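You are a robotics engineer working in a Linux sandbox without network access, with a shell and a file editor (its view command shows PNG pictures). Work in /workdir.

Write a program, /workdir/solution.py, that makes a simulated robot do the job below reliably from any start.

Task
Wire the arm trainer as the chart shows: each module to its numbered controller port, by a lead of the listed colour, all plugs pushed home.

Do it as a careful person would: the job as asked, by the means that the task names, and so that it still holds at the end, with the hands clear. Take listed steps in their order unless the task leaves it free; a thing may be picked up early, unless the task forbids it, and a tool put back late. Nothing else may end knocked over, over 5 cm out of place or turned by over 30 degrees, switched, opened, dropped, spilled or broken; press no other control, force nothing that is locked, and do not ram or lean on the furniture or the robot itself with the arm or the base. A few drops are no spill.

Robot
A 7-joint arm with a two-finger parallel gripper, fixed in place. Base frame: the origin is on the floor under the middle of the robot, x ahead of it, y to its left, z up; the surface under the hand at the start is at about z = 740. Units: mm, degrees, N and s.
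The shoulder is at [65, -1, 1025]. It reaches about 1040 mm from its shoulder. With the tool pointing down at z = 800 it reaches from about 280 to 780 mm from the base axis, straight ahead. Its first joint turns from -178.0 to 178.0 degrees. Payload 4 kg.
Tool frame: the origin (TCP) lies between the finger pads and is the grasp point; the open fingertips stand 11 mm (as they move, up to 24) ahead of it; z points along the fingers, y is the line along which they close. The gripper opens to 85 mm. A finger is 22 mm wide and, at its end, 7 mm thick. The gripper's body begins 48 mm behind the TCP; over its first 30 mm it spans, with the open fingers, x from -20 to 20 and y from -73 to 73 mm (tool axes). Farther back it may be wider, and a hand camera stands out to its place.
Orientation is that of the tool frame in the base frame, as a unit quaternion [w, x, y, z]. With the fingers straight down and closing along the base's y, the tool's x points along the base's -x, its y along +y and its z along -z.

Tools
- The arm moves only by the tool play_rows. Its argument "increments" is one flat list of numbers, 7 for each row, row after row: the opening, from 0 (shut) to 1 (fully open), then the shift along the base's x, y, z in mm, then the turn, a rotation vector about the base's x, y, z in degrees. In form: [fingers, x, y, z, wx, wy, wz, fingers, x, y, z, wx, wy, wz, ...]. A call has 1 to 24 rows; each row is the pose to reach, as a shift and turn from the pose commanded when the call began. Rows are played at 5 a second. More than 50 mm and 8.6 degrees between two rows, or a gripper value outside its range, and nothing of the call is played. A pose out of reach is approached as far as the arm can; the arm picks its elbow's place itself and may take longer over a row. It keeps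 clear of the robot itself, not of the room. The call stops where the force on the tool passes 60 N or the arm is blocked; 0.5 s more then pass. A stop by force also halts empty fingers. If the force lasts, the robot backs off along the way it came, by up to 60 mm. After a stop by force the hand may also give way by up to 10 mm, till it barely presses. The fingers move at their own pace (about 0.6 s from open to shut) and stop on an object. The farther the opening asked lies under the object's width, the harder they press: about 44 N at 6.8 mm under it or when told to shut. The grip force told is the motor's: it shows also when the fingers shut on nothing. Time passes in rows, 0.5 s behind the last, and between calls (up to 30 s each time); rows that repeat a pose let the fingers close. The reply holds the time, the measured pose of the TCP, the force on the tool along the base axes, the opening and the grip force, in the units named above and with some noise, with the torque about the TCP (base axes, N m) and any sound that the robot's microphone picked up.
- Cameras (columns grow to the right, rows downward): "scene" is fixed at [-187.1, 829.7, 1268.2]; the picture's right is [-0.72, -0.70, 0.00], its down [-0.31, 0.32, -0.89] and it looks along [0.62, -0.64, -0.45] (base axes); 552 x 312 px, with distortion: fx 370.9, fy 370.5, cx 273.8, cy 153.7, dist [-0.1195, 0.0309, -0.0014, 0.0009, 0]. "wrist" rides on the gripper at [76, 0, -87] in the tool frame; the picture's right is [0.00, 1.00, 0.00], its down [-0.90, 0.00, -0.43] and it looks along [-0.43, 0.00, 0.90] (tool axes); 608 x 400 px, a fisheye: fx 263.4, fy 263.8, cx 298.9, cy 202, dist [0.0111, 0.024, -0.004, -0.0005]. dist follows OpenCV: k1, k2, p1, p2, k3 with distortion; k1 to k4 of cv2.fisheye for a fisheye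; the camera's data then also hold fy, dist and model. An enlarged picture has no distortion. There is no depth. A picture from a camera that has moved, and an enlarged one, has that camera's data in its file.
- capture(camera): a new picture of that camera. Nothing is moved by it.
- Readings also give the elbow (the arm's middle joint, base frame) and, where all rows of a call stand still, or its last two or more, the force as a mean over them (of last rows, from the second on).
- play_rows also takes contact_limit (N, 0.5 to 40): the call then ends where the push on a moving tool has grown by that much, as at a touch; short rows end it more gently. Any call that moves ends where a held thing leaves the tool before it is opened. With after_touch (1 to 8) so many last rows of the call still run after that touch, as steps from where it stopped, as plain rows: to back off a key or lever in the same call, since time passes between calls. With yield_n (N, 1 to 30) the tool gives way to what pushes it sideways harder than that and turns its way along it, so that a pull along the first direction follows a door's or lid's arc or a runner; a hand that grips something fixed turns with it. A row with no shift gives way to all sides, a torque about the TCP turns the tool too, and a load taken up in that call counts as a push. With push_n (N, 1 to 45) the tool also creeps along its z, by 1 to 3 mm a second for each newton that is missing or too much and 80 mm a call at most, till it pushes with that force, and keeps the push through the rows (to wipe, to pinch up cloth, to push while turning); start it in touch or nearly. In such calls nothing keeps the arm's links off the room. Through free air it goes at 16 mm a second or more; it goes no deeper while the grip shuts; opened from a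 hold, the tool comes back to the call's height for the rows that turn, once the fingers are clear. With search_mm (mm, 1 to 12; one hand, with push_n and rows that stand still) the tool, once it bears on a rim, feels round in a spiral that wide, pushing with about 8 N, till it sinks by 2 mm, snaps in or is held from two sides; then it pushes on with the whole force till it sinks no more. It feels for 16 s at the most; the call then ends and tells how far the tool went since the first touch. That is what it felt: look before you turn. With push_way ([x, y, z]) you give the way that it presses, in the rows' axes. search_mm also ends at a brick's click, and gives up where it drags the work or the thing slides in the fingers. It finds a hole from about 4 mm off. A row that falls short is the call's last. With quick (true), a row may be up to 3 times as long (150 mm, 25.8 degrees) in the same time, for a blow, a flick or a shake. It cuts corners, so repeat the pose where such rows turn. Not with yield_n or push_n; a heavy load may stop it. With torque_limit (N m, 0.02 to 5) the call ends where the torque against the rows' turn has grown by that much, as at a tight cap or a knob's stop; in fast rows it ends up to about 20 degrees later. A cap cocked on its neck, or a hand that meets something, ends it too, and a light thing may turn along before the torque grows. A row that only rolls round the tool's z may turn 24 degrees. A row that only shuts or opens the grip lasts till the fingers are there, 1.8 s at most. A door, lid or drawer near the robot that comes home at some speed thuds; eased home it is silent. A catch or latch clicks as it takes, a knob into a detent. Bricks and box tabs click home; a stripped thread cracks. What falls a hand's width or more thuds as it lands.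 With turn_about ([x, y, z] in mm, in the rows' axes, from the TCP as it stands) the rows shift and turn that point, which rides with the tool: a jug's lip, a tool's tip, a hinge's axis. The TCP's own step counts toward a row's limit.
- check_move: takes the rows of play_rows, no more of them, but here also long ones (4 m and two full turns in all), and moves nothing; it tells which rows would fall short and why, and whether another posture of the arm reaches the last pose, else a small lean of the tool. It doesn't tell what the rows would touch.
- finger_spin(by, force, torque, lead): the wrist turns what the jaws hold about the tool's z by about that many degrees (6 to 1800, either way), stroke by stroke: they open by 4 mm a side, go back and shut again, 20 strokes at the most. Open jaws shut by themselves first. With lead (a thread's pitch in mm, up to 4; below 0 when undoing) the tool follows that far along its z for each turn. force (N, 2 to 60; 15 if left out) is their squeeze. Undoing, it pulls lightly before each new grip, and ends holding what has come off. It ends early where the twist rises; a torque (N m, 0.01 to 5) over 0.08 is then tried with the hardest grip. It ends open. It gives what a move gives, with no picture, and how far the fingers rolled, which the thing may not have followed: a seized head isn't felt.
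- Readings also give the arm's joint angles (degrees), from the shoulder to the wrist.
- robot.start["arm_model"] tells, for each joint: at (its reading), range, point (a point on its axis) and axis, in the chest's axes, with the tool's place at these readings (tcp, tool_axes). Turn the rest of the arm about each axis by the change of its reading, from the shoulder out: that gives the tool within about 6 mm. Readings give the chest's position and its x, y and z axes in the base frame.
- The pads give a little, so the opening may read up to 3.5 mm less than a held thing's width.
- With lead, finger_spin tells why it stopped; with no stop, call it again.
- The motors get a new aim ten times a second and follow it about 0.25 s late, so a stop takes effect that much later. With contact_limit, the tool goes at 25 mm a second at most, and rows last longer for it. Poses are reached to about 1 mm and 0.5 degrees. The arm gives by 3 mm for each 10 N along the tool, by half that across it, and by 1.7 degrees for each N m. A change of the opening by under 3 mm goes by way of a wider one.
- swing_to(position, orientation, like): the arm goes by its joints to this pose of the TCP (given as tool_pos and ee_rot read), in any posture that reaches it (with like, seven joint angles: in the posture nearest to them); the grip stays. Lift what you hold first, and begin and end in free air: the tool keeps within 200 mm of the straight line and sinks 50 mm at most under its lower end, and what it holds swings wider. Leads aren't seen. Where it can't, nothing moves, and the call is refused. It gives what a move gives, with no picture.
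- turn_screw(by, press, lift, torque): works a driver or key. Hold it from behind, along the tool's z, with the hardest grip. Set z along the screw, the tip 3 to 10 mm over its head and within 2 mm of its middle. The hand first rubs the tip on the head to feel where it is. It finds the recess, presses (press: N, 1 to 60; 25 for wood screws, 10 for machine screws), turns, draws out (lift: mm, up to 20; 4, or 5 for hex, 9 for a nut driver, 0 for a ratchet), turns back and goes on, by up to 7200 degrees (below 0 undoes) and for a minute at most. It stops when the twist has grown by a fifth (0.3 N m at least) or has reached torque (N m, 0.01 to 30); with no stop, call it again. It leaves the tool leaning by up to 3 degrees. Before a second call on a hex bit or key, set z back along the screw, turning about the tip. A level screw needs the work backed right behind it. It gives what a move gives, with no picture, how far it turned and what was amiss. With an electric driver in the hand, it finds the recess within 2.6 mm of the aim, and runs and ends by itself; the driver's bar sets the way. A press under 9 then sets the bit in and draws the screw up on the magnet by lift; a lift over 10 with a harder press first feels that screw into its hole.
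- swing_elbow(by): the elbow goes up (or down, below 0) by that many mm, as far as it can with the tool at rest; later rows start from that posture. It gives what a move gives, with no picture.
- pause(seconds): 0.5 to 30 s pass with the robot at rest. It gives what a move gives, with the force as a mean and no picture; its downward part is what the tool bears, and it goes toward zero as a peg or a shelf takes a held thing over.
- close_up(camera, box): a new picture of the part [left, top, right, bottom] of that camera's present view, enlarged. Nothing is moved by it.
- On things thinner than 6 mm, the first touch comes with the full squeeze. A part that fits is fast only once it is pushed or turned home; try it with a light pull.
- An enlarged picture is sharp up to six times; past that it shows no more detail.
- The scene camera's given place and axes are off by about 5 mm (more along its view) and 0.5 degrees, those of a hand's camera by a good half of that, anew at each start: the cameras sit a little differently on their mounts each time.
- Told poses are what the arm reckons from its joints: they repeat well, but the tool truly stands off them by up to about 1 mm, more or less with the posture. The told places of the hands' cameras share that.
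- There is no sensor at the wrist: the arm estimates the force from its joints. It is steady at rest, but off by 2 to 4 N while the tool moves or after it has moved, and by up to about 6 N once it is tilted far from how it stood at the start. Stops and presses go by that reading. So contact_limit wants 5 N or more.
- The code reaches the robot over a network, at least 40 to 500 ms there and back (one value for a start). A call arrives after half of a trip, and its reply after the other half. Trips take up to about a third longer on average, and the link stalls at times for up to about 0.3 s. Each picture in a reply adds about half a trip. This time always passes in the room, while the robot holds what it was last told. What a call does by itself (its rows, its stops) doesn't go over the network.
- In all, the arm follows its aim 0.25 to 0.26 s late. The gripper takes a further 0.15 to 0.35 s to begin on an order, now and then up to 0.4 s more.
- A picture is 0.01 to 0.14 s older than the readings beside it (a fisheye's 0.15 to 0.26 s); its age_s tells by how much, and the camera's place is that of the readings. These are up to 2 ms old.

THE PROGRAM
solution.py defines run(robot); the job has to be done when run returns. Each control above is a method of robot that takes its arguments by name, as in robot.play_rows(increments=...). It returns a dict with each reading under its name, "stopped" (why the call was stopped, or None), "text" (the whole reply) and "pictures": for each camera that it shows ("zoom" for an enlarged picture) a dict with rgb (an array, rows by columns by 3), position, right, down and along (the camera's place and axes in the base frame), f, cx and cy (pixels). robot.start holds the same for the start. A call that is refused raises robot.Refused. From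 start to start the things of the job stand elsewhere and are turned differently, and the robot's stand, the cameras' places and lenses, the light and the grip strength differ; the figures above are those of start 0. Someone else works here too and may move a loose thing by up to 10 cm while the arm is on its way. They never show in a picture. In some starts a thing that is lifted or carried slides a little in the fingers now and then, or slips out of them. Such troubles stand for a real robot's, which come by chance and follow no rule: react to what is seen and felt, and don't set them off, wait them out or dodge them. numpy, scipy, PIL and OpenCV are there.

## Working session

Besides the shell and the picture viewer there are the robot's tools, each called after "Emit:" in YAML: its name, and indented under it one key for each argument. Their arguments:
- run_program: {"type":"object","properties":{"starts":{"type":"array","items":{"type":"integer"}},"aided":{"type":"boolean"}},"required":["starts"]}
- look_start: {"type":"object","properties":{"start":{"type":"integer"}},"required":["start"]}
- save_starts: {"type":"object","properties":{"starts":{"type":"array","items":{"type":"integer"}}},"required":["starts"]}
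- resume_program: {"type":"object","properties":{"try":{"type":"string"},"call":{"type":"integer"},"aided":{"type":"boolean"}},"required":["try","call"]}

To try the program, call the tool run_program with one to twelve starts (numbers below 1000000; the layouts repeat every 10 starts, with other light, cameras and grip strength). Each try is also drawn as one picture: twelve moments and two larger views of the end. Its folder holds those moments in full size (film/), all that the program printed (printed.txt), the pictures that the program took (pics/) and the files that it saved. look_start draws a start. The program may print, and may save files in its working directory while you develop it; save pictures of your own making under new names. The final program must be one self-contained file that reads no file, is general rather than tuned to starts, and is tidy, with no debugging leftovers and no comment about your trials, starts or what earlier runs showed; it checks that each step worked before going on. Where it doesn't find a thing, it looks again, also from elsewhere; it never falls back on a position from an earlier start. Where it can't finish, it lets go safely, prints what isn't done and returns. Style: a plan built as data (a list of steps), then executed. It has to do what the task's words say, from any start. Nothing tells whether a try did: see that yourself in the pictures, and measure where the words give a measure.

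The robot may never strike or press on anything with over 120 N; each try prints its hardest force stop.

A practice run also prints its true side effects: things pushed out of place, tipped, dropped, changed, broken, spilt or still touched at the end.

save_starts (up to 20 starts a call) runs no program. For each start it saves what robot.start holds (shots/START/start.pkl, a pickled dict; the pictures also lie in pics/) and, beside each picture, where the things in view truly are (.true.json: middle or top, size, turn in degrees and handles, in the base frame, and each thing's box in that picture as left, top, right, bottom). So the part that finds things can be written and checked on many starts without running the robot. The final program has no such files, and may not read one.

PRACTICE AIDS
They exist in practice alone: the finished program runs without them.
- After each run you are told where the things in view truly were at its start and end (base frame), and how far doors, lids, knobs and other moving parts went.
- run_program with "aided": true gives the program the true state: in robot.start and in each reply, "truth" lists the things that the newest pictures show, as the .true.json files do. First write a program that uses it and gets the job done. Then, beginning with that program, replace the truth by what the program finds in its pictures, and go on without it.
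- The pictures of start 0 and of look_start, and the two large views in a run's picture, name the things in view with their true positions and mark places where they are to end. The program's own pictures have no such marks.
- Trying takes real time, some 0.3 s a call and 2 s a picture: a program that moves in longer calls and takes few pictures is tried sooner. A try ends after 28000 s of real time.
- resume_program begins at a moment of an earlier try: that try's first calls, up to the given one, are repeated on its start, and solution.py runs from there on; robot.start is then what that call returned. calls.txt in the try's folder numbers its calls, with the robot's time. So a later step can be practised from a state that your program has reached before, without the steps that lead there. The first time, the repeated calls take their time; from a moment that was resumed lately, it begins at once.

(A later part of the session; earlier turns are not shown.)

```bash
cd /workdir; cat src/d_work.py
```

```text
# ---------------------------------------------------------------------------- the work

Grasps = namedtuple("Grasps", "tool opening cost upright")


def possible_grasps():
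    """The tool's poses in the frame of a lying plug.

    Only those from behind at a low slant let the plug be stood upright; the others serve to move it.
    """
    skews = (0, -12, 12, -24, 24, -34, 34)
    side, lean, skew = np.vstack([grid((0,), (60, 55, 50, 45), skews[:5]),
                                  grid((0,), (-25, -12, 0, 12, 25, 35), skews),
                                  grid((180,), (-25, -12, 0, 12, 25, 35, 45, 55), skews)]).T
    upright = (side == 0) & (lean >= 45)
    axes = attitude(side + skew, lean)
    back = np.where(upright, 5.0, 0.0)          # the pads bear on the rear half of the body
    ahead = np.where(upright, 13.2 - PAD * np.cos(np.radians(lean)), 10 * np.sin(np.radians(lean)))
    tips = (heading(side + skew) * ahead[:, None] - np.outer(back, [1, 0, 0])
            + np.outer(PAD * abs(np.sin(np.radians(lean))) + 1 - BODY[2], UP))
    cost = np.where(upright, (lean - 56) ** 2 / 20, 55 + abs(lean) / 10 + side / 20) + skew ** 2 / 70
    return Grasps(frame(axes, tips - FINGERTIP * axes[..., 2]), AJAR + 0.35 * abs(skew), cost, upright)


GRASPS = possible_grasps()
OUTLINE = np.vstack([grid((-12, -4, 4, 12), (-6, 6), (3,)), [BOOT, 0.7 * TIP, TIP]])     # points of a plug
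HOOKS = np.array([[82.0, 0.0, -95.0], [-54.0, 0.0, -100.0]])    # what stands out from the hand: its camera and a stub
SIDES = np.arange(0, 360, 10)


def peek_pose(tool):
    """Where the hand stands, a little back from a grasp, to have a close look at the plug."""
    tilt, spin = tilt_and_spin(tool)
    axes = turn(tilt * 40 / np.maximum(norm(tilt, axis=-1, keepdims=True), 40)) @ attitude(spin, 0)
    return frame(axes, apply(tool, FINGERTIP * UP) - (FINGERTIP + 70) * axes[..., 2] + 10 * UP)


def squared(grip):
    """How a plug sits in the tool once the pads have squared it."""
    pin, side = unit(grip[..., :3, 0] * [1, 0, 1]), np.sign(grip[..., 1:2, 1]) * ASIDE
    return frame(np.stack([pin, side, np.cross(pin, side)], -1), place(grip) * [1, 0, 1])


def standing(hole, side):
    """A plug with its tip at the hole and the face that lay on top toward the bearing `side`."""
    return frame(euler("ZY", side, 90), hole + TIP[0] * UP)


def drawn_length(plug, way):
    """How far along a way a held plug's cable reaches when it is drawn out by a plug's weight."""
    return CABLE - 2 * BEND * (1 - np.sqrt(np.clip(1 - plug[..., :3, 0] @ way, 0, 2) / 2))[..., None]


class Wirer:
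    """Carries out the steps of a plan."""

    def __init__(self, arm, bench, plan):
        self.arm, self.bench = arm, bench
        self.ends = {step: np.array(step.ends) for step in plan}    # where its plugs were last; loose ones first
        self.colour = self.grip = None      # of the held plug; grip is its pose in the tool
        self.tether = None                  # where the other end of the held lead is
        self.source = None                  # where the held plug lay, if its lead has been left as it was since
        self.snaps = Counter()              # how often a plug has snapped into each socket
        self.tools = {}                     # socket: the tool's pose, on the deck, that seated its plug
        self.tried = []                     # where grasps have failed
        self.used = []                      # where plugs of the present lead were laid, and whether by hand
        self.patience = 110                 # how often a plug may yet be taken up

    # ------------------------------------------------------------------------ room to move

    def clearance(self, tool):
        """How far the hand stays from the nearest thing."""
        return self.bench.solid.gap(apply(tool, np.vstack([points for points, _, _ in hand_parts(AJAR)]))).min(-1)

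    def crowding(self, tool, opening=AJAR):
        """The cost of a pose for want of room; a tight one is a last resort."""
        cost = 0
        for points, tight, ample in hand_parts(opening):
            gap = self.bench.solid.gap(apply(tool, points)).min(-1)
            cost += np.minimum(shortfall(gap, tight, ample), 60 + 15 * (tight - gap).clip(0)) + UNFIT * (gap < tight - 3)
        return cost

    def snagging(self, tools):
        """The cost of poses in which the hand could get under an arching cable."""
        hooks = apply(tools, HOOKS)
        height = hooks[..., 2] - self.bench.deck[2, 3]
        columns = hooks.reshape(-1, 1, 3) + np.outer((5, 20, 35, 50), UP)
        gaps = self.bench.top.sample(columns, self.arch_gaps).min(1).reshape(height.shape)
        return 45 * (np.clip((35 - gaps) / 20, 0, 1) * np.clip((135 - height) / 30, 0, 1) * (height > 20)).max(-1)

    def burden(self, tool, opening=AJAR):
        """The cost of a pose, to the arm and for want of room."""
        return self.arm.strain(tool) + self.crowding(tool, opening)

    def travel(self, goal, rise):
        """Goes up, over and down to a pose, high enough to clear everything."""
        for height in range(rise, rise + 200, 20):
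            over = shifted(goal, height * UP)
            up = shifted(self.arm.pose, max(0, over[2, 3] - self.arm.pose[2, 3]) * UP)
            if self.clearance(self.arm.path(up, over)).min() > 33:
                break
        self.arm.move(up, over, goal)

    def rise_clear(self):
        """Raises the open hand out from among the cables; if one has caught on it, backs off the way that it pulls."""
        arm = self.arm
        start = arm.pose
        for swerve in (0, 60, -60, 120, -120, 180):
            before = np.array(arm.reply["force"])
            if not arm.rise(max(self.bench.deck[2, 3] + 180 - arm.pose[2, 3], 5)):
                return
            pull = unit((arm.reply["force"] - before) * [1, 1, 0])
            dbg("HOOKED", place(arm.pose), arm.reply["force"], before)  #D
            arm.move(frame(start[:3, :3], [*place(arm.pose)[:2], start[2, 3]]), start)
            arm.feel(euler("Z", swerve) @ (45 * pull), step=5, limit=5)
        raise Trouble("a cable has caught on the hand")

    def lift(self):
        """Lifts the held plug a little; if something holds the hand back, the plug is left where it was."""
        start = self.arm.pose
        if self.arm.rise(60):
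            self.arm.move(start)
            self.grip = None
            raise Trouble("a cable has caught on the hand")

    def map_room(self, lead):
        """Maps how far the ground round each place is level and bare but for this lead, and where cables arch."""
        bench = self.bench
        clutter, arches = np.zeros((2, *bench.top.rgb.shape[:2]), np.uint8)
        for colour, mask in bench.masks.items():
            mask, strands = morph(mask, cv2.MORPH_OPEN, 1), bench.strands[colour]
            others = mask & ~np.isin(strands, [plug.strand for plug in lead if plug.colour == colour])
            clutter |= others
            arches |= others & np.isin(strands, [bench.strand_at(colour, apply(bench.deck, place(plug.pose)))
                                                 for plug in bench.seated.values() if plug.colour == colour])
        self.arch_gaps = cv2.distanceTransform(1 - arches, cv2.DIST_L2, 5) / bench.top.scale(place(bench.deck))
        heights = bench.solid.heights
        cells = bench.solid.corner + Relief.STEP * np.dstack(np.indices(heights.shape)[::-1])
        points = np.dstack([cells, heights])
        bare = ((bench.top.sample(points, morph(clutter, cv2.MORPH_DILATE, 2)) == 0)
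                & (morph(heights, cv2.MORPH_GRADIENT, 1) == 0)
                & (heights == bench.ground.heights) & (heights > TABLE_Z))
        self.room = Relief.STEP * cv2.distanceTransform(bare.astype(np.uint8), cv2.DIST_L2, 5)
        points = points[::6, ::6][self.room[::6, ::6] > 8]
        self.spots = frame(euler("Z", np.arange(0, 360, 15)), points[:, None] + BODY[2] * UP).reshape(-1, 4, 4)

    def want_of_room(self, spots, ample):
        """The cost of spots for being narrow; from a ledge on the trainer a plug would fall between its parts."""
        room = self.bench.solid.at(apply(spots, np.outer((-24, -8, 8, 20), AHEAD)), self.room).min(-1)
        return 3 * shortfall(room, 6, ample) + 60 * (room < 0.45 * ample) * (spots[:, 2, 3] > self.bench.deck[2, 3])

    def best_spot(self, cost, by_hand):
        """The index of the spot that costs least, with the grasp from behind that is to follow, and that cost.

        by_hand: the held plug is put there, else the hanging one.
        """
        if not len(cost):
            raise Trouble("there is no room to lay a plug")
        cost = cost + self.want_of_room(self.spots, 24 if by_hand else 38)
        cost += sum(15 * (level_distance(place(self.spots), point) < 40) for point, how in self.used if how == by_hand)
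        keep = np.argsort(cost)[:2000]
        straight = np.flatnonzero(GRASPS.upright & (GRASPS.opening == AJAR))[1::2]
        cost = cost[keep] + np.minimum(UNFIT / 2, (self.burden(self.spots[keep, None] @ GRASPS.tool[straight])
                                                   + GRASPS.cost[straight]).min(1))
        if by_hand:
            cost += self.burden(self.spots[keep] @ inv(self.grip))
        return keep[cost.argmin()], cost.min()

    def tether_costs(self, anchor):
        """The cost of each spot for a plug whose cable comes from an anchor; slack would push it about."""
        bend = apply(self.spots, 2.5 * BOOT)
        route = 2.5 * norm(BOOT) + level_distance(bend, anchor)
        slant = wrap(bearing(bend - anchor) - bearing(self.spots[:, :3, 0]))
        slack = np.maximum(228 - level_distance(place(self.spots), anchor), 0)
        return shortfall(-route, -252, -238) + (slack / 22) ** 2 + (slant / 20) ** 2

    def find_spot(self):
        """The best pose in which to put the held plug down, with its cable as it comes."""
        return self.spots[self.best_spot(0.5 * self.tether_costs(self.tether), by_hand=True)[0]]

    def find_lane(self):
        """Poses for the held plug and the hanging one, between which the lead lies about straight."""
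        angle, length = grid(range(-40, 41, 10), (200, 235, 265, 290)).T
        tails = frame(euler("Z", 180 + angle), length[:, None] * heading(180 + angle))
        room = self.bench.solid.at(apply(self.spots, place(tails)), self.room)
        between = self.bench.solid.at(apply(self.spots, place(tails) / 2), self.room)
        cost = 2 * shortfall(room, 6, 36) + 4 * (between < 6) + (angle / 15) ** 2 + ((290 - length) / 28) ** 2
        on_trainer = self.spots[:, 2, 3] > self.bench.deck[2, 3]
        index, total = self.best_spot(cost.min(1) + 15 * on_trainer, by_hand=True)
        tail = self.spots[index] @ tails[cost[index].argmin()]
        tail[2, 3] = self.bench.solid.at(place(tail)) + BODY[2]
        dbg("lane", total)  #D
        return self.spots[index], tail

    # ------------------------------------------------------------------------ picking up and laying down

    def grasp_costs(self, plug, pose):
        """The cost of each way to grip a plug that lies at this pose."""
        tools = pose @ GRASPS.tool
        cost = (GRASPS.cost + self.prospects + self.snagging(tools)
                + 0.3 * self.burden(self.arm.within_reach(peek_pose(tools)))
                + [self.burden(tool, opening) for tool, opening in zip(tools, GRASPS.opening)])
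        others = np.reshape([apply(other.pose, OUTLINE) for other in self.bench.loose if other is not plug], (-1, 3))
        x, y, z = np.moveaxis(apply(inv(tools), others), -1, 0)
        width = GRASPS.opening[:, None] / 2 + 8 + np.clip(FINGERTIP - z - 3, 0, 7)
        cost += 70 * ((abs(x) < PAD + 2) & (abs(y) < width) & (z < FINGERTIP + 2)).any(1)
        return cost + sum(25 * (norm(place(tools) - point, axis=1) < 8) for point in self.tried)

    def grasp_cost(self, plug):
        return self.grasp_costs(plug, plug.pose).min() + 200 * max(0, 0.85 - plug.agreement)

    def look_closely(self, plug):
        """A picture of a lying plug, and its pose; it may be propped up, or lie higher than it seemed."""
        middle = place(plug.pose)
        view = self.arm.photo(middle + grid((-34, 34), (-34, 34), (0,)))
        clues = Clues(view, self.bench.gains, middle)
        flat = np.diag([3, 3, 0]), (0, 0, 8)
        free = np.array([2.5 * AHEAD, 2.5 * ASIDE, 8 * unit(middle - place(self.bench.top.pose))]), (22, 15, 10)
        pose, agreement = clues.confirm(plug.pose, plug.colour, flat, free)
        if agreement < 0.9:
            pose, agreement = max((pose, agreement), clues.confirm(plug.pose @ REVERSED, plug.colour, flat, free),
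                                  key=lambda fit: fit[1])
        if agreement < 0.7:
            raise Trouble(f"the {plug.colour} plug isn't where it was")
        lowest = min(self.bench.ground.at(place(pose)) + BODY[2], middle[2])
        middle = view.on_level(view.project(place(pose)), max(pose[2, 3], lowest))
        return view, frame(euler("ZY", bearing(pose[:3, 0]), -np.degrees(np.arcsin(pose[2, 0]))), middle)

    def cable_at(self, view, plug_pose, points):
        """Which of the points have a cable in front of them in a picture of a plug."""
        colours = sum(colour_masks(view.rgb, self.bench.gains).values())
        cables = view.cover(morph(colours, cv2.MORPH_OPEN, view.scale(place(plug_pose))), plug_pose, BODY + 1.5, 0)
        return view.sample(points, cables) > 0

    def pick(self, plug):
        """Grips a plug and lifts it a little; tells whether it can be stood upright in this grip."""
        arm = self.arm
        choice = self.grasp_costs(plug, plug.pose).argmin()
        arm.asked = GRASPS.opening[choice]
        self.travel(peek_pose(plug.pose @ GRASPS.tool[choice]), 40)
        view, pose = self.look_closely(plug)
        costs = self.grasp_costs(plug, pose)
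        costs[choice] -= 3
        changed, choice = costs.argmin() != choice, costs.argmin()
        tool, opening = pose @ GRASPS.tool[choice], GRASPS.opening[choice]
        dbg("pick", plug.colour, apply(inv(self.bench.deck), place(pose)), "head", wrap(bearing(pose[:3, 0]) - bearing(self.bench.deck[:3, 0])), "grasp", choice, costs[choice], arm.strain(tool), self.crowding(tool, opening), "pitch", -np.degrees(np.arcsin(pose[2, 0])))  #D
        if self.burden(tool, opening) >= UNFIT:
            raise Trouble(f"the fingers can't get at the {plug.colour} plug")
        self.tried.append(place(tool))
        footprint = apply(tool, raster((-PAD - 2, PAD + 2, -opening / 2 - 8, opening / 2 + 8), 1) + FINGERTIP * UP)
        footprint[..., 2] = pose[2, 3] - 4
        over_cable = self.cable_at(view, pose, footprint).sum() > 12
        if over_cable: dbg("OVER CABLE", int(self.cable_at(view, pose, footprint).sum()))  #D
        tool = shifted(tool, 3.4 * over_cable * UP)
        arm.asked = opening
        if changed:
            self.travel(shifted(tool, 16 * UP), 40)
< truncated lines 259-444 >
...t misses, and pushes; tells whether the plug went home."""
        arm, hole = self.arm, self.bench.socket(socket)
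        offsets = [0 * AHEAD, *(2.1 * heading(np.array([180, -120, 60, 120, -60, 0])))]
        blocked = 0         # times in a row that something was in the way
        dbg("insert", socket, SOCKETS[socket], "side", wrap(side - bearing(self.bench.deck[:3, 0])), "cost", self.side_costs(socket, self.grip)[side // 10], "snag", self.snagging(self.over(hole, side, -PIN)[None]))  #D
        for _ in range(9):
            view = self.photo_of_held()
            if blocked and self.sweep_clear(view, hole, side):
                view = self.photo_of_held()
            elif blocked > 1:
                break
            self.check_grip(view, 0.7)
            if not offsets or blocked > 3 or self.burden(self.over(hole, side, -PIN)) >= UNFIT:
                break
            aim = self.sight_hole(view, hole) + euler("Z", side) @ (offsets[0] + 0.5 * AHEAD)
            arm.move(self.over(aim, side, 11), self.over(aim, side, 3.5))
            arm.feel(-15 * UP, step=1.5)
            if 1.7 < self.depth(hole) < 4.5:        # on the hole's rim, from which the pin may slide in
                dbg("rim", self.depth(hole))  #D
                arm.feel(-9 * UP, step=1.5, limit=11)
            entered = self.depth(hole) > 4.5
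            blocked = blocked + 1 if entered or self.depth(hole) < -1.5 else 0
            dbg("depth", self.depth(hole), "offset", tuple((offsets[0] + 0.5 * AHEAD)[:2].round(1).tolist()), "off", euler("Z", side).T @ (apply(arm.pose @ self.grip, TIP) - aim))  #D
            if entered and self.push_home(socket):
                dbg("home", euler("Z", side).T @ (apply(arm.pose @ self.grip, TIP) - aim), "from hole", euler("Z", side).T @ (apply(arm.pose @ self.grip, TIP) - hole))  #D
                return True
            if not blocked:
                offsets.pop(0)
            self.draw_out(hole)
            arm.move(self.over(hole, side, 14))
        return False

    def push_home(self, socket):
        """Pushes the entered plug in as far as it goes; tells whether it snapped in and is at its full depth."""
        hole = self.bench.socket(socket)
        aimed, snapped = self.depth(hole), False
        for target in (PIN + 9, PIN + 15):          # the arm gives way, so these set the force
            snapped |= "snap" in self.arm.nudge((aimed - target) * UP, 4)["text"]
            aimed = target
            dbg("push", snapped, self.depth(hole), self.arm.reply["force"])  #D
            if self.depth(hole) < PIN - 6:
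                break
        self.arm.nudge((aimed - self.depth(hole)) * UP, 2)
        dbg("relaxed", self.depth(hole))  #D
        self.snaps[socket] += snapped           # a depth that repeats is put down to the reckoning
        return snapped and self.depth(hole) > PIN - 0.5 - 0.5 * self.snaps[socket]

    def draw_out(self, hole):
        """Draws the held plug straight up till its pin is free."""
        for _ in range(3):
            if self.depth(hole) > -3:
                self.arm.feel((self.depth(hole) + 6) * UP, step=3, limit=25)
        if self.depth(hole) > -1:
            raise Trouble("the plug sticks in the socket")

    def unplug(self, socket):
        """Takes a seated plug out again, gripping it as it was put in."""
        arm, bench = self.arm, self.bench
        tool, plug = bench.deck @ self.tools[socket], bench.seated[socket]
        dbg("UNPLUG", socket)  #D
        arm.asked = AJAR
        self.travel(shifted(tool, -45 * tool[:3, 2]), 90)
        arm.move(shifted(tool, -25 * tool[:3, 2]))
        if arm.feel(place(tool) - place(arm.pose), step=4):
            raise Trouble("the fingers landed on something")
        self.close_on(plug.colour, bench.deck @ plug.pose)
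        self.draw_out(bench.socket(socket))
        del bench.seated[socket]
        bench.map_relief()
        self.tether = bench.socket(socket)
        self.lift()
        self.check_grip(self.photo_of_held(), 1.5)

    # ------------------------------------------------------------------------ one lead

    def open_sockets(self, step):
        return [socket for socket in step.sockets if socket not in self.bench.seated]

    def loose_ends(self, step):
        """The loose plugs of this step's lead; each plug belongs to the lead that was last nearest."""
        plugs = [plug for plug in self.bench.loose if plug.colour == step.colour]
        wanted = [(other, k) for other in self.ends if other.colour == step.colour
                  for k in range(len(self.open_sockets(other)))]
        doubt = np.reshape([np.sqrt(level_distance(place(plug.pose), self.ends[other][k]))
                            + 60 * max(0, 0.85 - plug.agreement) for other, k in wanted for plug in plugs],
                           (len(wanted), len(plugs)))
        found = []
        for row, column in zip(*linear_sum_assignment(doubt)):
            other, k = wanted[row]
            self.ends[other][k] = place(plugs[column].pose)
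            found += [plugs[column]] * (other == step)
        return found

    def weigh_grips(self, step):
        """Works out how much worse than the best each grip from behind will do at the step's sockets."""
        grips = squared(inv(GRASPS.tool[GRASPS.upright]))[:, None]
        costs = np.min([self.side_costs(socket, grips).min(-1) for socket in self.open_sockets(step)], 0)
        self.prospects = np.zeros(len(GRASPS.cost))
        self.prospects[GRASPS.upright] = np.minimum(0.7 * (costs - costs.min()), 70)

    def advance(self, step, afresh):
        """Does the next thing for a lead: seats one of its plugs, or lays it where that can be done.

        afresh: a plug that is already seated is taken out, to lift the lead from where it can't be got at.
        """
        bench = self.bench
        anchor = next((socket for socket in step.sockets if socket in bench.seated), None)
        lead = self.loose_ends(step)
        self.map_room(lead)
        self.weigh_grips(step)
        lead.sort(key=self.grasp_cost)
        if anchor is not None and (afresh or lead and self.grasp_cost(lead[0]) >= UNFIT):
            self.unplug(anchor)
            anchor, upright, mates = None, True, lead
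        elif lead:
            mates = lead[1:]
            self.tether = place(lead[-1].pose) if anchor is None else bench.socket(anchor)
            upright = self.pick(lead[0])
        else:
            raise Trouble(f"no {step.colour} plug is to be seen")
        if anchor is not None:
            self.finish(step, upright)
        else:
            tip = apply(mates[0].pose, 0.6 * TIP) if mates else self.tether
            if not (upright and self.begin(step, tip)):
                self.lay_out(step, tip)

    def begin(self, step, tip):
        """Lays the free plug within reach of a socket and seats the held one there, if that can be done."""
        options, points = [], place(self.spots)
        for first, second in (step.sockets, step.sockets[::-1]):
            hole = self.bench.socket(first)
            sides, seating = self.best_side(first, points)
            # A cable that has to bend round from the far side draws the laid plug toward the socket.
            drag = np.clip(abs(wrap(sides - bearing(hole - points))) - 45, 0, 90)
            dragged = shifted(self.spots, drag[:, None] * unit(hole - points))
            index, cost = self.best_spot(self.tether_costs(hole) + 0.7 * seating + drag / 10
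                                         + np.minimum(self.want_of_room(dragged, 38), 60) * np.minimum(drag / 20, 1),
                                         by_hand=False)
            later = min(self.best_side(second, hole)[1], 200)
            dbg("option", SOCKETS[first], "spot", apply(inv(self.bench.deck), points[index]), cost, "side", wrap(sides[index] - bearing(self.bench.deck[:3, 0])), "drag", drag[index], "seating", seating[index], later)  #D
            if seating[index] < UNFIT:
                options.append((cost + 0.7 * later, first, self.spots[index], sides[index]))
        if not options:
            return False
        _, socket, spot, side = min(options, key=lambda option: option[0])
        self.ends[step][:] = place(spot), self.bench.socket(socket)
        self.lay(tip, spot, self.over(self.bench.socket(socket), side, 0))
        self.insert(socket, side)
        return True

    def finish(self, step, upright):
        """Seats the lead's second plug, or else puts it where it can be gripped for that."""
        socket, = self.open_sockets(step)
        side, cost = self.best_side(socket, self.tether)
        if upright and cost < UNFIT:
            self.ends[step][0] = self.bench.socket(socket)
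            self.arch_to(self.over(self.bench.socket(socket), side, 14))
            self.insert(socket, side)
        else:
            spot = self.find_spot()
            self.ends[step][0] = place(spot)
            self.put_down(spot)

    def lay_out(self, step, tip):
        """Lays the whole lead down so that the held plug can be gripped anew from behind."""
        head, tail = self.find_lane()
        self.ends[step][:] = place(tail), place(head)
        self.lay(tip, tail, head @ inv(self.grip))
        self.put_down(head)

    def let_go(self):
        """Frees the hand after trouble and raises it; a plug that it holds is put down first."""
        arm = self.arm
        if self.grip is not None and arm.holds():
            try:
                if arm.feel(30 * UP, step=5, limit=10):
                    raise Trouble("the lead is caught")
                self.put_down(self.find_spot() if self.source is None else self.source)
            except Trouble as trouble:
                dbg("TROUBLE in letting go", trouble)  #D
                for _ in range(4):
                    drop = self.clearance(arm.pose)
                    if drop < 12 or arm.feel(min(drop - 8, 110) * -UP, step=5):
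                        break
        self.grip = None
        arm.fingers(AJAR)
        self.rise_clear()

    def connect(self, step):
        """Works at a step till both of its plugs are seen to sit, or it has gone wrong too often."""
        self.used, stalled, deck = [], 0, self.bench.deck
        for _ in range(12):
            left = self.open_sockets(step)
            dbg_round(self)  #D
            if not left or self.patience <= 0:
                return
            self.patience -= 1
            caught = stalled and level_distance(place(self.bench.deck), place(deck)) > 12      # it dragged the trainer
            deck = self.bench.deck
            try:
                self.advance(step, afresh=caught or stalled % 5 == 4)
                self.bench.look()
            except Trouble as trouble:
                dbg_trouble(self, trouble)  #D
                with suppress(Trouble):
                    self.let_go()
                with suppress(Trouble):
                    self.bench.look((0, 0, -130, 130)[stalled % 4])
            stalled = stalled + 1 if self.open_sockets(step) == left else 0


# ---------------------------------------------------------------------------- the plan

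Step = namedtuple("Step", "title colour sockets ends")
Lead = namedtuple("Lead", "awkwardness colour ends points")


def find_leads(bench):
    """The leads on the mat; first those with a plug that is easily gripped from behind as it lies."""
    plugs, leads = sorted(bench.loose, key=lambda plug: -plug.agreement), []
    while plugs and plugs[0].agreement > 0.78:
        first = plugs.pop(0)
        gaps = [norm(place(plug.pose) - place(first.pose)) if plug.colour == first.colour else np.inf for plug in plugs]
        poses = np.array([first.pose, (plugs.pop(np.argmin(gaps)) if min(gaps, default=np.inf) < CABLE else first).pose])
        awkwardness = min((bench.arm.strain(poses[:, None] @ GRASPS.tool) + GRASPS.cost).min() / 30, 1)
        leads.append(Lead(awkwardness, first.colour, tuple(map(tuple, place(poses))),
                          apply(inv(bench.deck) @ poses, np.outer(range(-150, 30, 20), AHEAD)).reshape(-1, 3)))
    return sorted(leads, key=lambda lead: lead.awkwardness)


def make_plan(bench, wiring):
    """One step for each row of the chart, with a lead for it, in an order that leaves room for the later ones."""
    leads = find_leads(bench)
    unseen = Counter(colour for colour, *_ in wiring) - Counter(lead.colour for lead in leads)
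    leads += [Lead(1, colour, (tuple(place(bench.deck)),) * 2, np.zeros((1, 3))) for colour in unseen.elements()]
    ends = SOCKETS[[sockets for _, *sockets in wiring]]

    # A lead hinders a later one by lying over its sockets, or by taking up the controller's top,
    # where the spare plug of a connection far from the mat has to be laid.
    runs = np.linspace(ends[:, 0], ends[:, 1], 30, axis=1)
    gaps = norm(runs[:, None, :, None] - ends[None, :, None], axis=-1).min((2, 3))
    inner = np.clip((PLATE[1] - abs(ends[..., 0]).max(1) - 100) / 100, 0, 1)
    hindrance = np.exp(-(gaps / 25) ** 2) + inner

    # Other spare plugs are laid on the mat, where leads must have made room.
    spots = (ends[:, :, None] + 230 * heading(np.arange(0, 360, 5))).reshape(len(ends), -1, 3)
    on_mat = (abs(abs(spots[..., 0]) - 345) < 65) & (abs(spots[..., 1]) < MAT[3] - 30)
    room = [np.array([cdist(points[usable], lead.points).min(1) for lead in leads])
            for points, usable in zip(spots, on_mat)]

    @lru_cache(None)
    def order(rows, left):
        """The least cost of doing these rows with the leads that are left, and the pairs of both in turn."""
        options = []
        for row in rows:
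            lead = min(k for k in left if leads[k].colour == wiring[row][0])
            cramped = 1 - min(room[row][list(left - {lead})].min(0, initial=70).max(initial=0) / 70, 1)
            cost, rest = order(rows - {row}, left - {lead})
            cost += hindrance[row, list(rows - {row})].sum() + 4.5 * cramped + 0.1 * len(rows) * leads[lead].awkwardness
            options.append((cost, ((row, lead), *rest)))
        return min(options, default=(0, ()))

    return [Step(f"row {row + 1} of the chart ({leads[k].colour} lead)", leads[k].colour, wiring[row][1:], leads[k].ends)
            for row, k in order(frozenset(range(len(wiring))), frozenset(range(len(leads))))[1]]


def run(robot):
    arm = Arm(robot)
    try:
        bench = Bench(arm)
        wiring = bench.read_wiring()
        bench.look()
    except Trouble as trouble:
        print(f"Not done: nothing is wired, since {trouble}.")
        return
    plan = make_plan(bench, wiring)
    wirer = Wirer(arm, bench, plan)
    for step in 3 * plan:           # what failed, or came loose later, is taken up again
        if wirer.open_sockets(step): dbg("STEP", step.title, SOCKETS[list(step.sockets)], apply(inv(bench.deck), step.ends).round())  #D
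        wirer.connect(step)
    for step in plan:
        if wirer.open_sockets(step):
            print(f"Not done: {step.title}.")
```

```bash
cd /workdir; cat src/b_arm.py; cat src/hook.py; cat dev/ed.py; cat build.py
```

```text
# ---------------------------------------------------------------------------- the robot

class Arm:
    """The robot's controls, in terms of poses."""

    def __init__(self, robot):
        self.robot = robot
        start = robot.start
        self.take(start)
        self.asked = min(start["opening"], STROKE)
        model = start["arm_model"]
        chest = frame(np.transpose(start["chest axes"]), start["chest position"])
        joints = apply(chest, [*model["point"], model["tcp"]])
        self.shoulder = np.array([*joints[0, :2], joints[1, 2]])
        self.upper, self.fore, self.hand = norm(np.diff(joints[1::2], axis=0), axis=1)
        self.camera = View.of(start["pictures"]["wrist"])
        self.camera_in_tool = inv(self.pose) @ self.camera.pose
        self.mount = frame()            # how the camera truly sits, from where it is told to

    def take(self, reply):
        self.reply = reply
        self.pose = frame(Rotation.from_quat(np.roll(reply["ee_rot"], -1)).as_matrix(), reply["tool_pos"])

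    def call(self, name, **arguments):
        try:
            reply = getattr(self.robot, name)(**arguments)
        except self.robot.Refused as refusal:
            raise Trouble(f"{name} was refused: {refusal}") from refusal
        if "tool_pos" in reply:
            self.take(reply)
        return reply

    def wrist(self, pose):
        """The wrist's place, from the shoulder."""
        return place(pose) - self.hand * pose[..., :3, 2] - self.shoulder

    def posture(self, pose):
        """The joint angles that reach a pose with the elbow up."""
        wrist = self.wrist(pose)
        span = norm(wrist, axis=-1)
        elbow = np.arccos(np.clip((span ** 2 - self.upper ** 2 - self.fore ** 2)
                                  / (2 * self.upper * self.fore), -1, 1))
        shoulder = (np.arccos(wrist[..., 2] / span)
                    - np.arctan2(self.fore * np.sin(elbow), self.upper + self.fore * np.cos(elbow)))
        forearm = euler("ZY", bearing(wrist), np.degrees(shoulder + elbow))
        rest = np.swapaxes(forearm, -1, -2) @ pose[..., :3, :3]
        return np.degrees([np.radians(bearing(wrist)), shoulder, 0 * span, elbow,
                           -np.arctan2(rest[..., 1, 2], rest[..., 0, 2]),
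                           np.arccos(np.clip(rest[..., 2, 2], -1, 1)),
                           np.arctan2(rest[..., 2, 1], rest[..., 2, 0])])

    def strain(self, pose):
        """The cost of a pose for being near the limits of the arm."""
        wrist = self.wrist(pose)
        span = norm(wrist, axis=-1)
        _, shoulder, _, _, _, bend, roll = self.posture(pose)
        spin = abs(wrap(tilt_and_spin(pose)[1] - bearing(wrist)))
        return (shortfall(self.upper + self.fore - span, 14, 45) + shortfall(span, 275, 340)
                + shortfall(norm(wrist[..., :2], axis=-1), 220, 300) + shortfall(shoulder, 0, 16)
                + shortfall(-bend, -110, -95) + shortfall(-spin, -152, -130)
                + (bend > 45) * shortfall(-abs(roll), -170, -150))

    def within_reach(self, pose):
        """The pose, shifted toward the robot or away from it if the usual posture needs that."""
        wrist = self.wrist(pose)
        level, height = norm(wrist[..., :2], axis=-1), wrist[..., 2]
        near = np.sqrt(np.maximum((self.fore + 3) ** 2 - (height - self.upper) ** 2, 222 ** 2))
        far = np.sqrt(np.maximum((self.upper + self.fore - 14.5) ** 2 - height ** 2, 0))
        return shifted(pose, (np.clip(level, near, far) - level)[..., None] * heading(bearing(wrist)))

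    def path(self, start, goal, least=0):
        """Poses from start to goal, a row apart; the hand never rolls past its stop.

        With a least number of rows it sets off and arrives so softly that a hanging lead hardly swings.
        """
        (tilt0, spin0), (tilt1, spin1) = tilt_and_spin(start), tilt_and_spin(goal)
        side0, side1 = bearing(self.wrist(start)), bearing(self.wrist(goal))
        spin = wrap(side1 - side0) + wrap(spin1 - side1) - wrap(spin0 - side0)

        def between(part):
            axes = turn(tilt0 + np.outer(part, tilt1 - tilt0)) @ attitude(spin0 + part * spin, 0)
            return self.within_reach(frame(axes, place(start) + np.outer(part, place(goal) - place(start))))

        fine = between(np.linspace(0, 1, 41))
        rows = max(40 * norm(np.diff(place(fine), axis=0), axis=1).max() / 46,
                   40 * norm(turn_between(fine[:-1], fine[1:]), axis=1).max() / 8, 1)
        count = int(np.ceil(max(1.9 * rows, least) if least else rows))
        part = np.arange(1, count + 1) / count
        poses = between(part ** 3 * (10 - 15 * part + 6 * part ** 2) if least else part)
        return np.concatenate([fine[:1], poses]) if norm(place(fine[0]) - place(start)) > 2 else poses

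    def play(self, rows, **options):
        rows = [float(x) for row in rows for x in (self.asked / STROKE, *row)]
        return self.call("play_rows", increments=rows, **options)

    def move(self, *goals, least=0):
        """Goes through the poses in free air and comes to rest at the last."""
        for attempt in range(3):
            goals = self.follow(goals, least)
            if not goals:
                return
            dbg("SHORT", attempt, place(goals[0]), "from", place(self.pose), self.reply["joint angles"])  #D
            if attempt == 1:
                with suppress(Trouble):
                    self.call("swing_elbow", by=300)
        self.swing(self.within_reach(goals[-1]))

    def follow(self, goals, least):
        """Plays the way through the poses; gives those that are left where the arm fell short."""
        poses, ends = [self.pose], []
        for goal in goals:
            poses += list(self.path(poses[-1], goal, least))
            ends.append(len(poses) - 1)
        poses = np.array(poses + poses[-1:])
        for first in range(1, len(poses), 24):
            part = poses[first:first + 24]
            reply = self.play(np.hstack([place(part) - place(self.pose), turn_between(self.pose, part)]))
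            if reply["stopped"]:
                raise Trouble(f"a move was stopped: {reply['stopped']}")
            if not self.is_at(part[-1]):
                if norm(reply["force"]) > 14:
                    raise Trouble("something is in the hand's way")
                off = norm(place(part) - place(self.pose), axis=1) + 5 * norm(turn_between(self.pose, part), axis=1)
                return [goal for goal, end in zip(goals, ends) if end > first + off.argmin()] or goals[-1:]
        return []

    def glide(self, goal, least=23):
        """Goes to a pose softly, in stages that one call each can play."""
        whole = self.path(self.pose, goal)
        stages = int(np.ceil(len(whole) / 11))
        for stage in range(1, stages + 1):
            self.move(whole[len(whole) * stage // stages - 1], least=least)

    def is_at(self, goal):
        return norm(place(goal) - place(self.pose)) < 4 and norm(turn_between(self.pose, goal)) < 2.5

    def swing(self, goal):
        """Goes to a pose by the joints, into the usual posture."""
        dbg("SWING", place(goal), "from", place(self.pose), self.reply["joint angles"])  #D
        if min(goal[2, 3], self.pose[2, 3]) < TABLE_Z + 190:       # too low for so loose a way
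            raise Trouble("the arm didn't get where it should")
        quaternion = np.roll(Rotation.from_matrix(goal[:3, :3]).as_quat(), 1)
        self.call("swing_to", position=place(goal).tolist(), orientation=quaternion.tolist(),
                  like=self.posture(goal).tolist())
        if not self.is_at(goal):
            raise Trouble("the arm didn't get where it should")

    def unwind(self):
        """Takes up the usual posture if the arm has drifted far from it."""
        if abs(np.array(self.reply["joint angles"]) - self.posture(self.pose)).max() > 35:
            self.swing(self.pose)

    def feel(self, shift, step=2.0, limit=6.0):
        """Moves slowly by a shift, or till the tool touches something; tells whether it did."""
        count = int(np.clip(np.ceil(norm(shift) / step), 1, 24))
        rows = [[*(shift * (k + 1) / count), 0, 0, 0] for k in range(count)]
        return bool(self.play(rows, contact_limit=limit)["stopped"])

    def rise(self, height):
        """Goes slowly up; tells whether something held the hand back, which it must do twice at the same place."""
        start, last = self.pose[2, 3], -np.inf
        while self.feel((start + height - self.pose[2, 3]) * UP, step=5, limit=5):
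            if self.pose[2, 3] - last < 6:
                return True
            last = self.pose[2, 3]
            self.nudge(min(15, last - start) * -UP)
        return False

    def nudge(self, shift, count=1):
        """Shifts the arm's aim, whatever the tool bears."""
        return self.play([[*(shift * min(k + 1, count) / count), 0, 0, 0] for k in range(count + 1)])

    def fingers(self, opening):
        self.asked = opening
        self.play([[0] * 6] * 2)

    def holds(self):
        return self.asked == 0 and self.reply["opening"] > 2

    def photo(self, points):
        """An enlarged picture from the hand camera that covers the points."""
        local = apply(inv(self.pose @ self.camera_in_tool @ self.mount), points)
        plane = np.clip(local[:, :2] / np.maximum(local[:, 2:], 1), -1.45, 1.45)
        (x0, y0), (x1, y1) = plane.min(0), plane.max(0)
        quad = self.camera.pixels(grid((x0, x1), (y0, y1), (1,))).reshape(2, 2, 2)
        box = np.array([quad[0, :, 0].max(), quad[:, 0, 1].max(), quad[1, :, 0].min(), quad[:, 1, 1].min()])
        box = np.clip(box, 0, self.camera.rgb.shape[1::-1] * 2)
        view = View.of(self.call("close_up", camera="wrist", box=[int(x) for x in box])["pictures"]["zoom"])
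        view.pose = view.pose @ self.mount
        return view

    def aimed(self, point, distance, side, lean):
        """The pose from which the camera looks straight at a point."""
        axes = attitude(side, lean)
        return frame(axes, point - axes @ apply(self.camera_in_tool, distance * UP))




# ---- development hooks (not part of the final program)
import time as _time, pickle as _pickle, traceback as _tb
_LOG = open("log.txt", "w"); _N = [0, 0]; _T0 = _time.time(); _ARM = [None]
def _fmt(x):
    if isinstance(x, np.ndarray): return str(np.round(x.astype(float), 2).tolist())
    if isinstance(x, (float, np.floating)): return f"{x:.2f}"
    return str(x)
def dbg(*a):
    print(f"[{_N[0]}]", *map(_fmt, a), file=_LOG, flush=True)
def dbg2(*a): dbg("  ..", *a)
def dbg_top(bench):
    im = bench.top.rgb.copy()
    for p in bench.loose:
        a, b = np.rint(bench.top.project(apply(p.pose, [[0, 0, 0], [40, 0, 0]]))).astype(int).tolist()
        cv2.arrowedLine(im, a, b, (255, 0, 255), 1); cv2.putText(im, str(p.strand), a, 0, 0.5, (255, 255, 255), 1)
    cv2.imwrite(f"top{_N[0]:04d}.jpg", im[80:-80, 130:-130, ::-1], [1, 88])
    state = {k: v for k, v in bench.__dict__.items() if k in ("home", "deck", "seated", "gains", "marks")}
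    state["mount"] = bench.arm.mount; state["seated"] = {k: tuple(p) for k, p in bench.seated.items()}
    _pickle.dump(state, open(f"state{_N[0]:04d}.pkl", "wb"))
class _Rec:
    def __init__(s, robot):
        s.robot = robot; s.start = robot.start; s.Refused = robot.Refused
        s.f = open("calls.pkl", "wb"); _pickle.dump(("start", {}, robot.start), s.f)
    def __getattr__(s, name):
        def call(**k):
            _N[0] += 1
            try: r = getattr(s.robot, name)(**k)
            except s.Refused as e:
                dbg("REFUSED", name, e); _pickle.dump((name, k, str(e)), s.f); raise
            _pickle.dump((name, k, r), s.f); s.f.flush()
            if "tool_pos" in r:
                extra = [l for l in r["text"].split("\n") if l.startswith(("heard", "stopped", "out of"))]
                dbg2(name, len(k.get("increments", [])) // 7, "t", r["t"], "real", int(_time.time() - _T0), "p", r["tool_pos"], "F", r["force"], "o", r["opening"], "q", np.round(r["joint angles"]).astype(int).tolist(), *[e[:90] for e in extra])
            return r
        return call
_run = run
def run(robot):
    try: _run(_Rec(robot))
    except Exception:
        dbg("CRASH", _tb.format_exc()); print("CRASH")
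    dbg("END cpu", _time.process_time(), "real", _time.time() - _T0)
_LIMIT = [9, 4700]
def dbg_trouble(w, trouble):
    dbg("TROUBLE", trouble); _N[1] += 1
    if _N[1] >= _LIMIT[0]: w.patience = 0; dbg("ABORT")
def dbg_round(w):
    if _time.time() - _T0 > _LIMIT[1] and w.patience > 0: w.patience = 0; dbg("ABORT")
def dbg_grip(w):
    if "truth" not in w.arm.robot.start or w.colour not in ("orange", "yellow"): return
    held = w.arm.pose @ w.grip
    sv = View.of(w.arm.robot.start["pictures"]["scene"]); px = sv.project(place(held)); h = 70 * sv.scale(place(held))
    try: r = w.arm.call("close_up", camera="scene", box=[int(max(px[0] - h, 0)), int(max(px[1] - h, 0)), int(min(px[0] + h, 552)), int(min(px[1] + h, 312))])
    except Trouble: return
    ts = [t for t in r["truth"] if t["name"] == w.colour + " plug"]
    if ts:
        t = min(ts, key=lambda t: norm(np.array(t["centre"]) - place(held)))
        dbg("   TRUE", apply(inv(held), np.array(t["centre"], float)) - [3, 0, 0], "tilt", t["tilt"], "est", np.degrees(np.arccos(-held[2, 0])), "force", w.arm.reply["finger_force"])
def sub(path, old, new):
    path='/workdir/src/'+path; t=open(path).read(); assert t.count(old)==1,(path,old,t.count(old)); open(path,'w').write(t.replace(old,new))
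def between(path, a, b, new):
    path='/workdir/src/'+path; t=open(path).read(); i=t.index(a); j=t.index(b,i) if b else len(t); open(path,'w').write(t[:i]+new+t[j:])
A,B,C,D='a_base.py','b_arm.py','c_survey.py','d_work.py'
"""build.py [final | extra.py ...]: joins src/ into solution.py"""
import sys,glob,re
text=''.join(open(f).read() for f in sorted(glob.glob('/workdir/src/[a-z]_*.py')))
if sys.argv[1:2]==['final']:
    text=''.join(l for l in text.splitlines(True) if not l.rstrip().endswith('#D')).rstrip()+'\n'
else:
    text+=''.join(open(f).read() for f in sys.argv[1:])+open('/workdir/src/hook.py').read()
open('/workdir/solution.py','w').write(text); compile(text,'solution.py','exec'); print(len(text.splitlines()),'lines')
```

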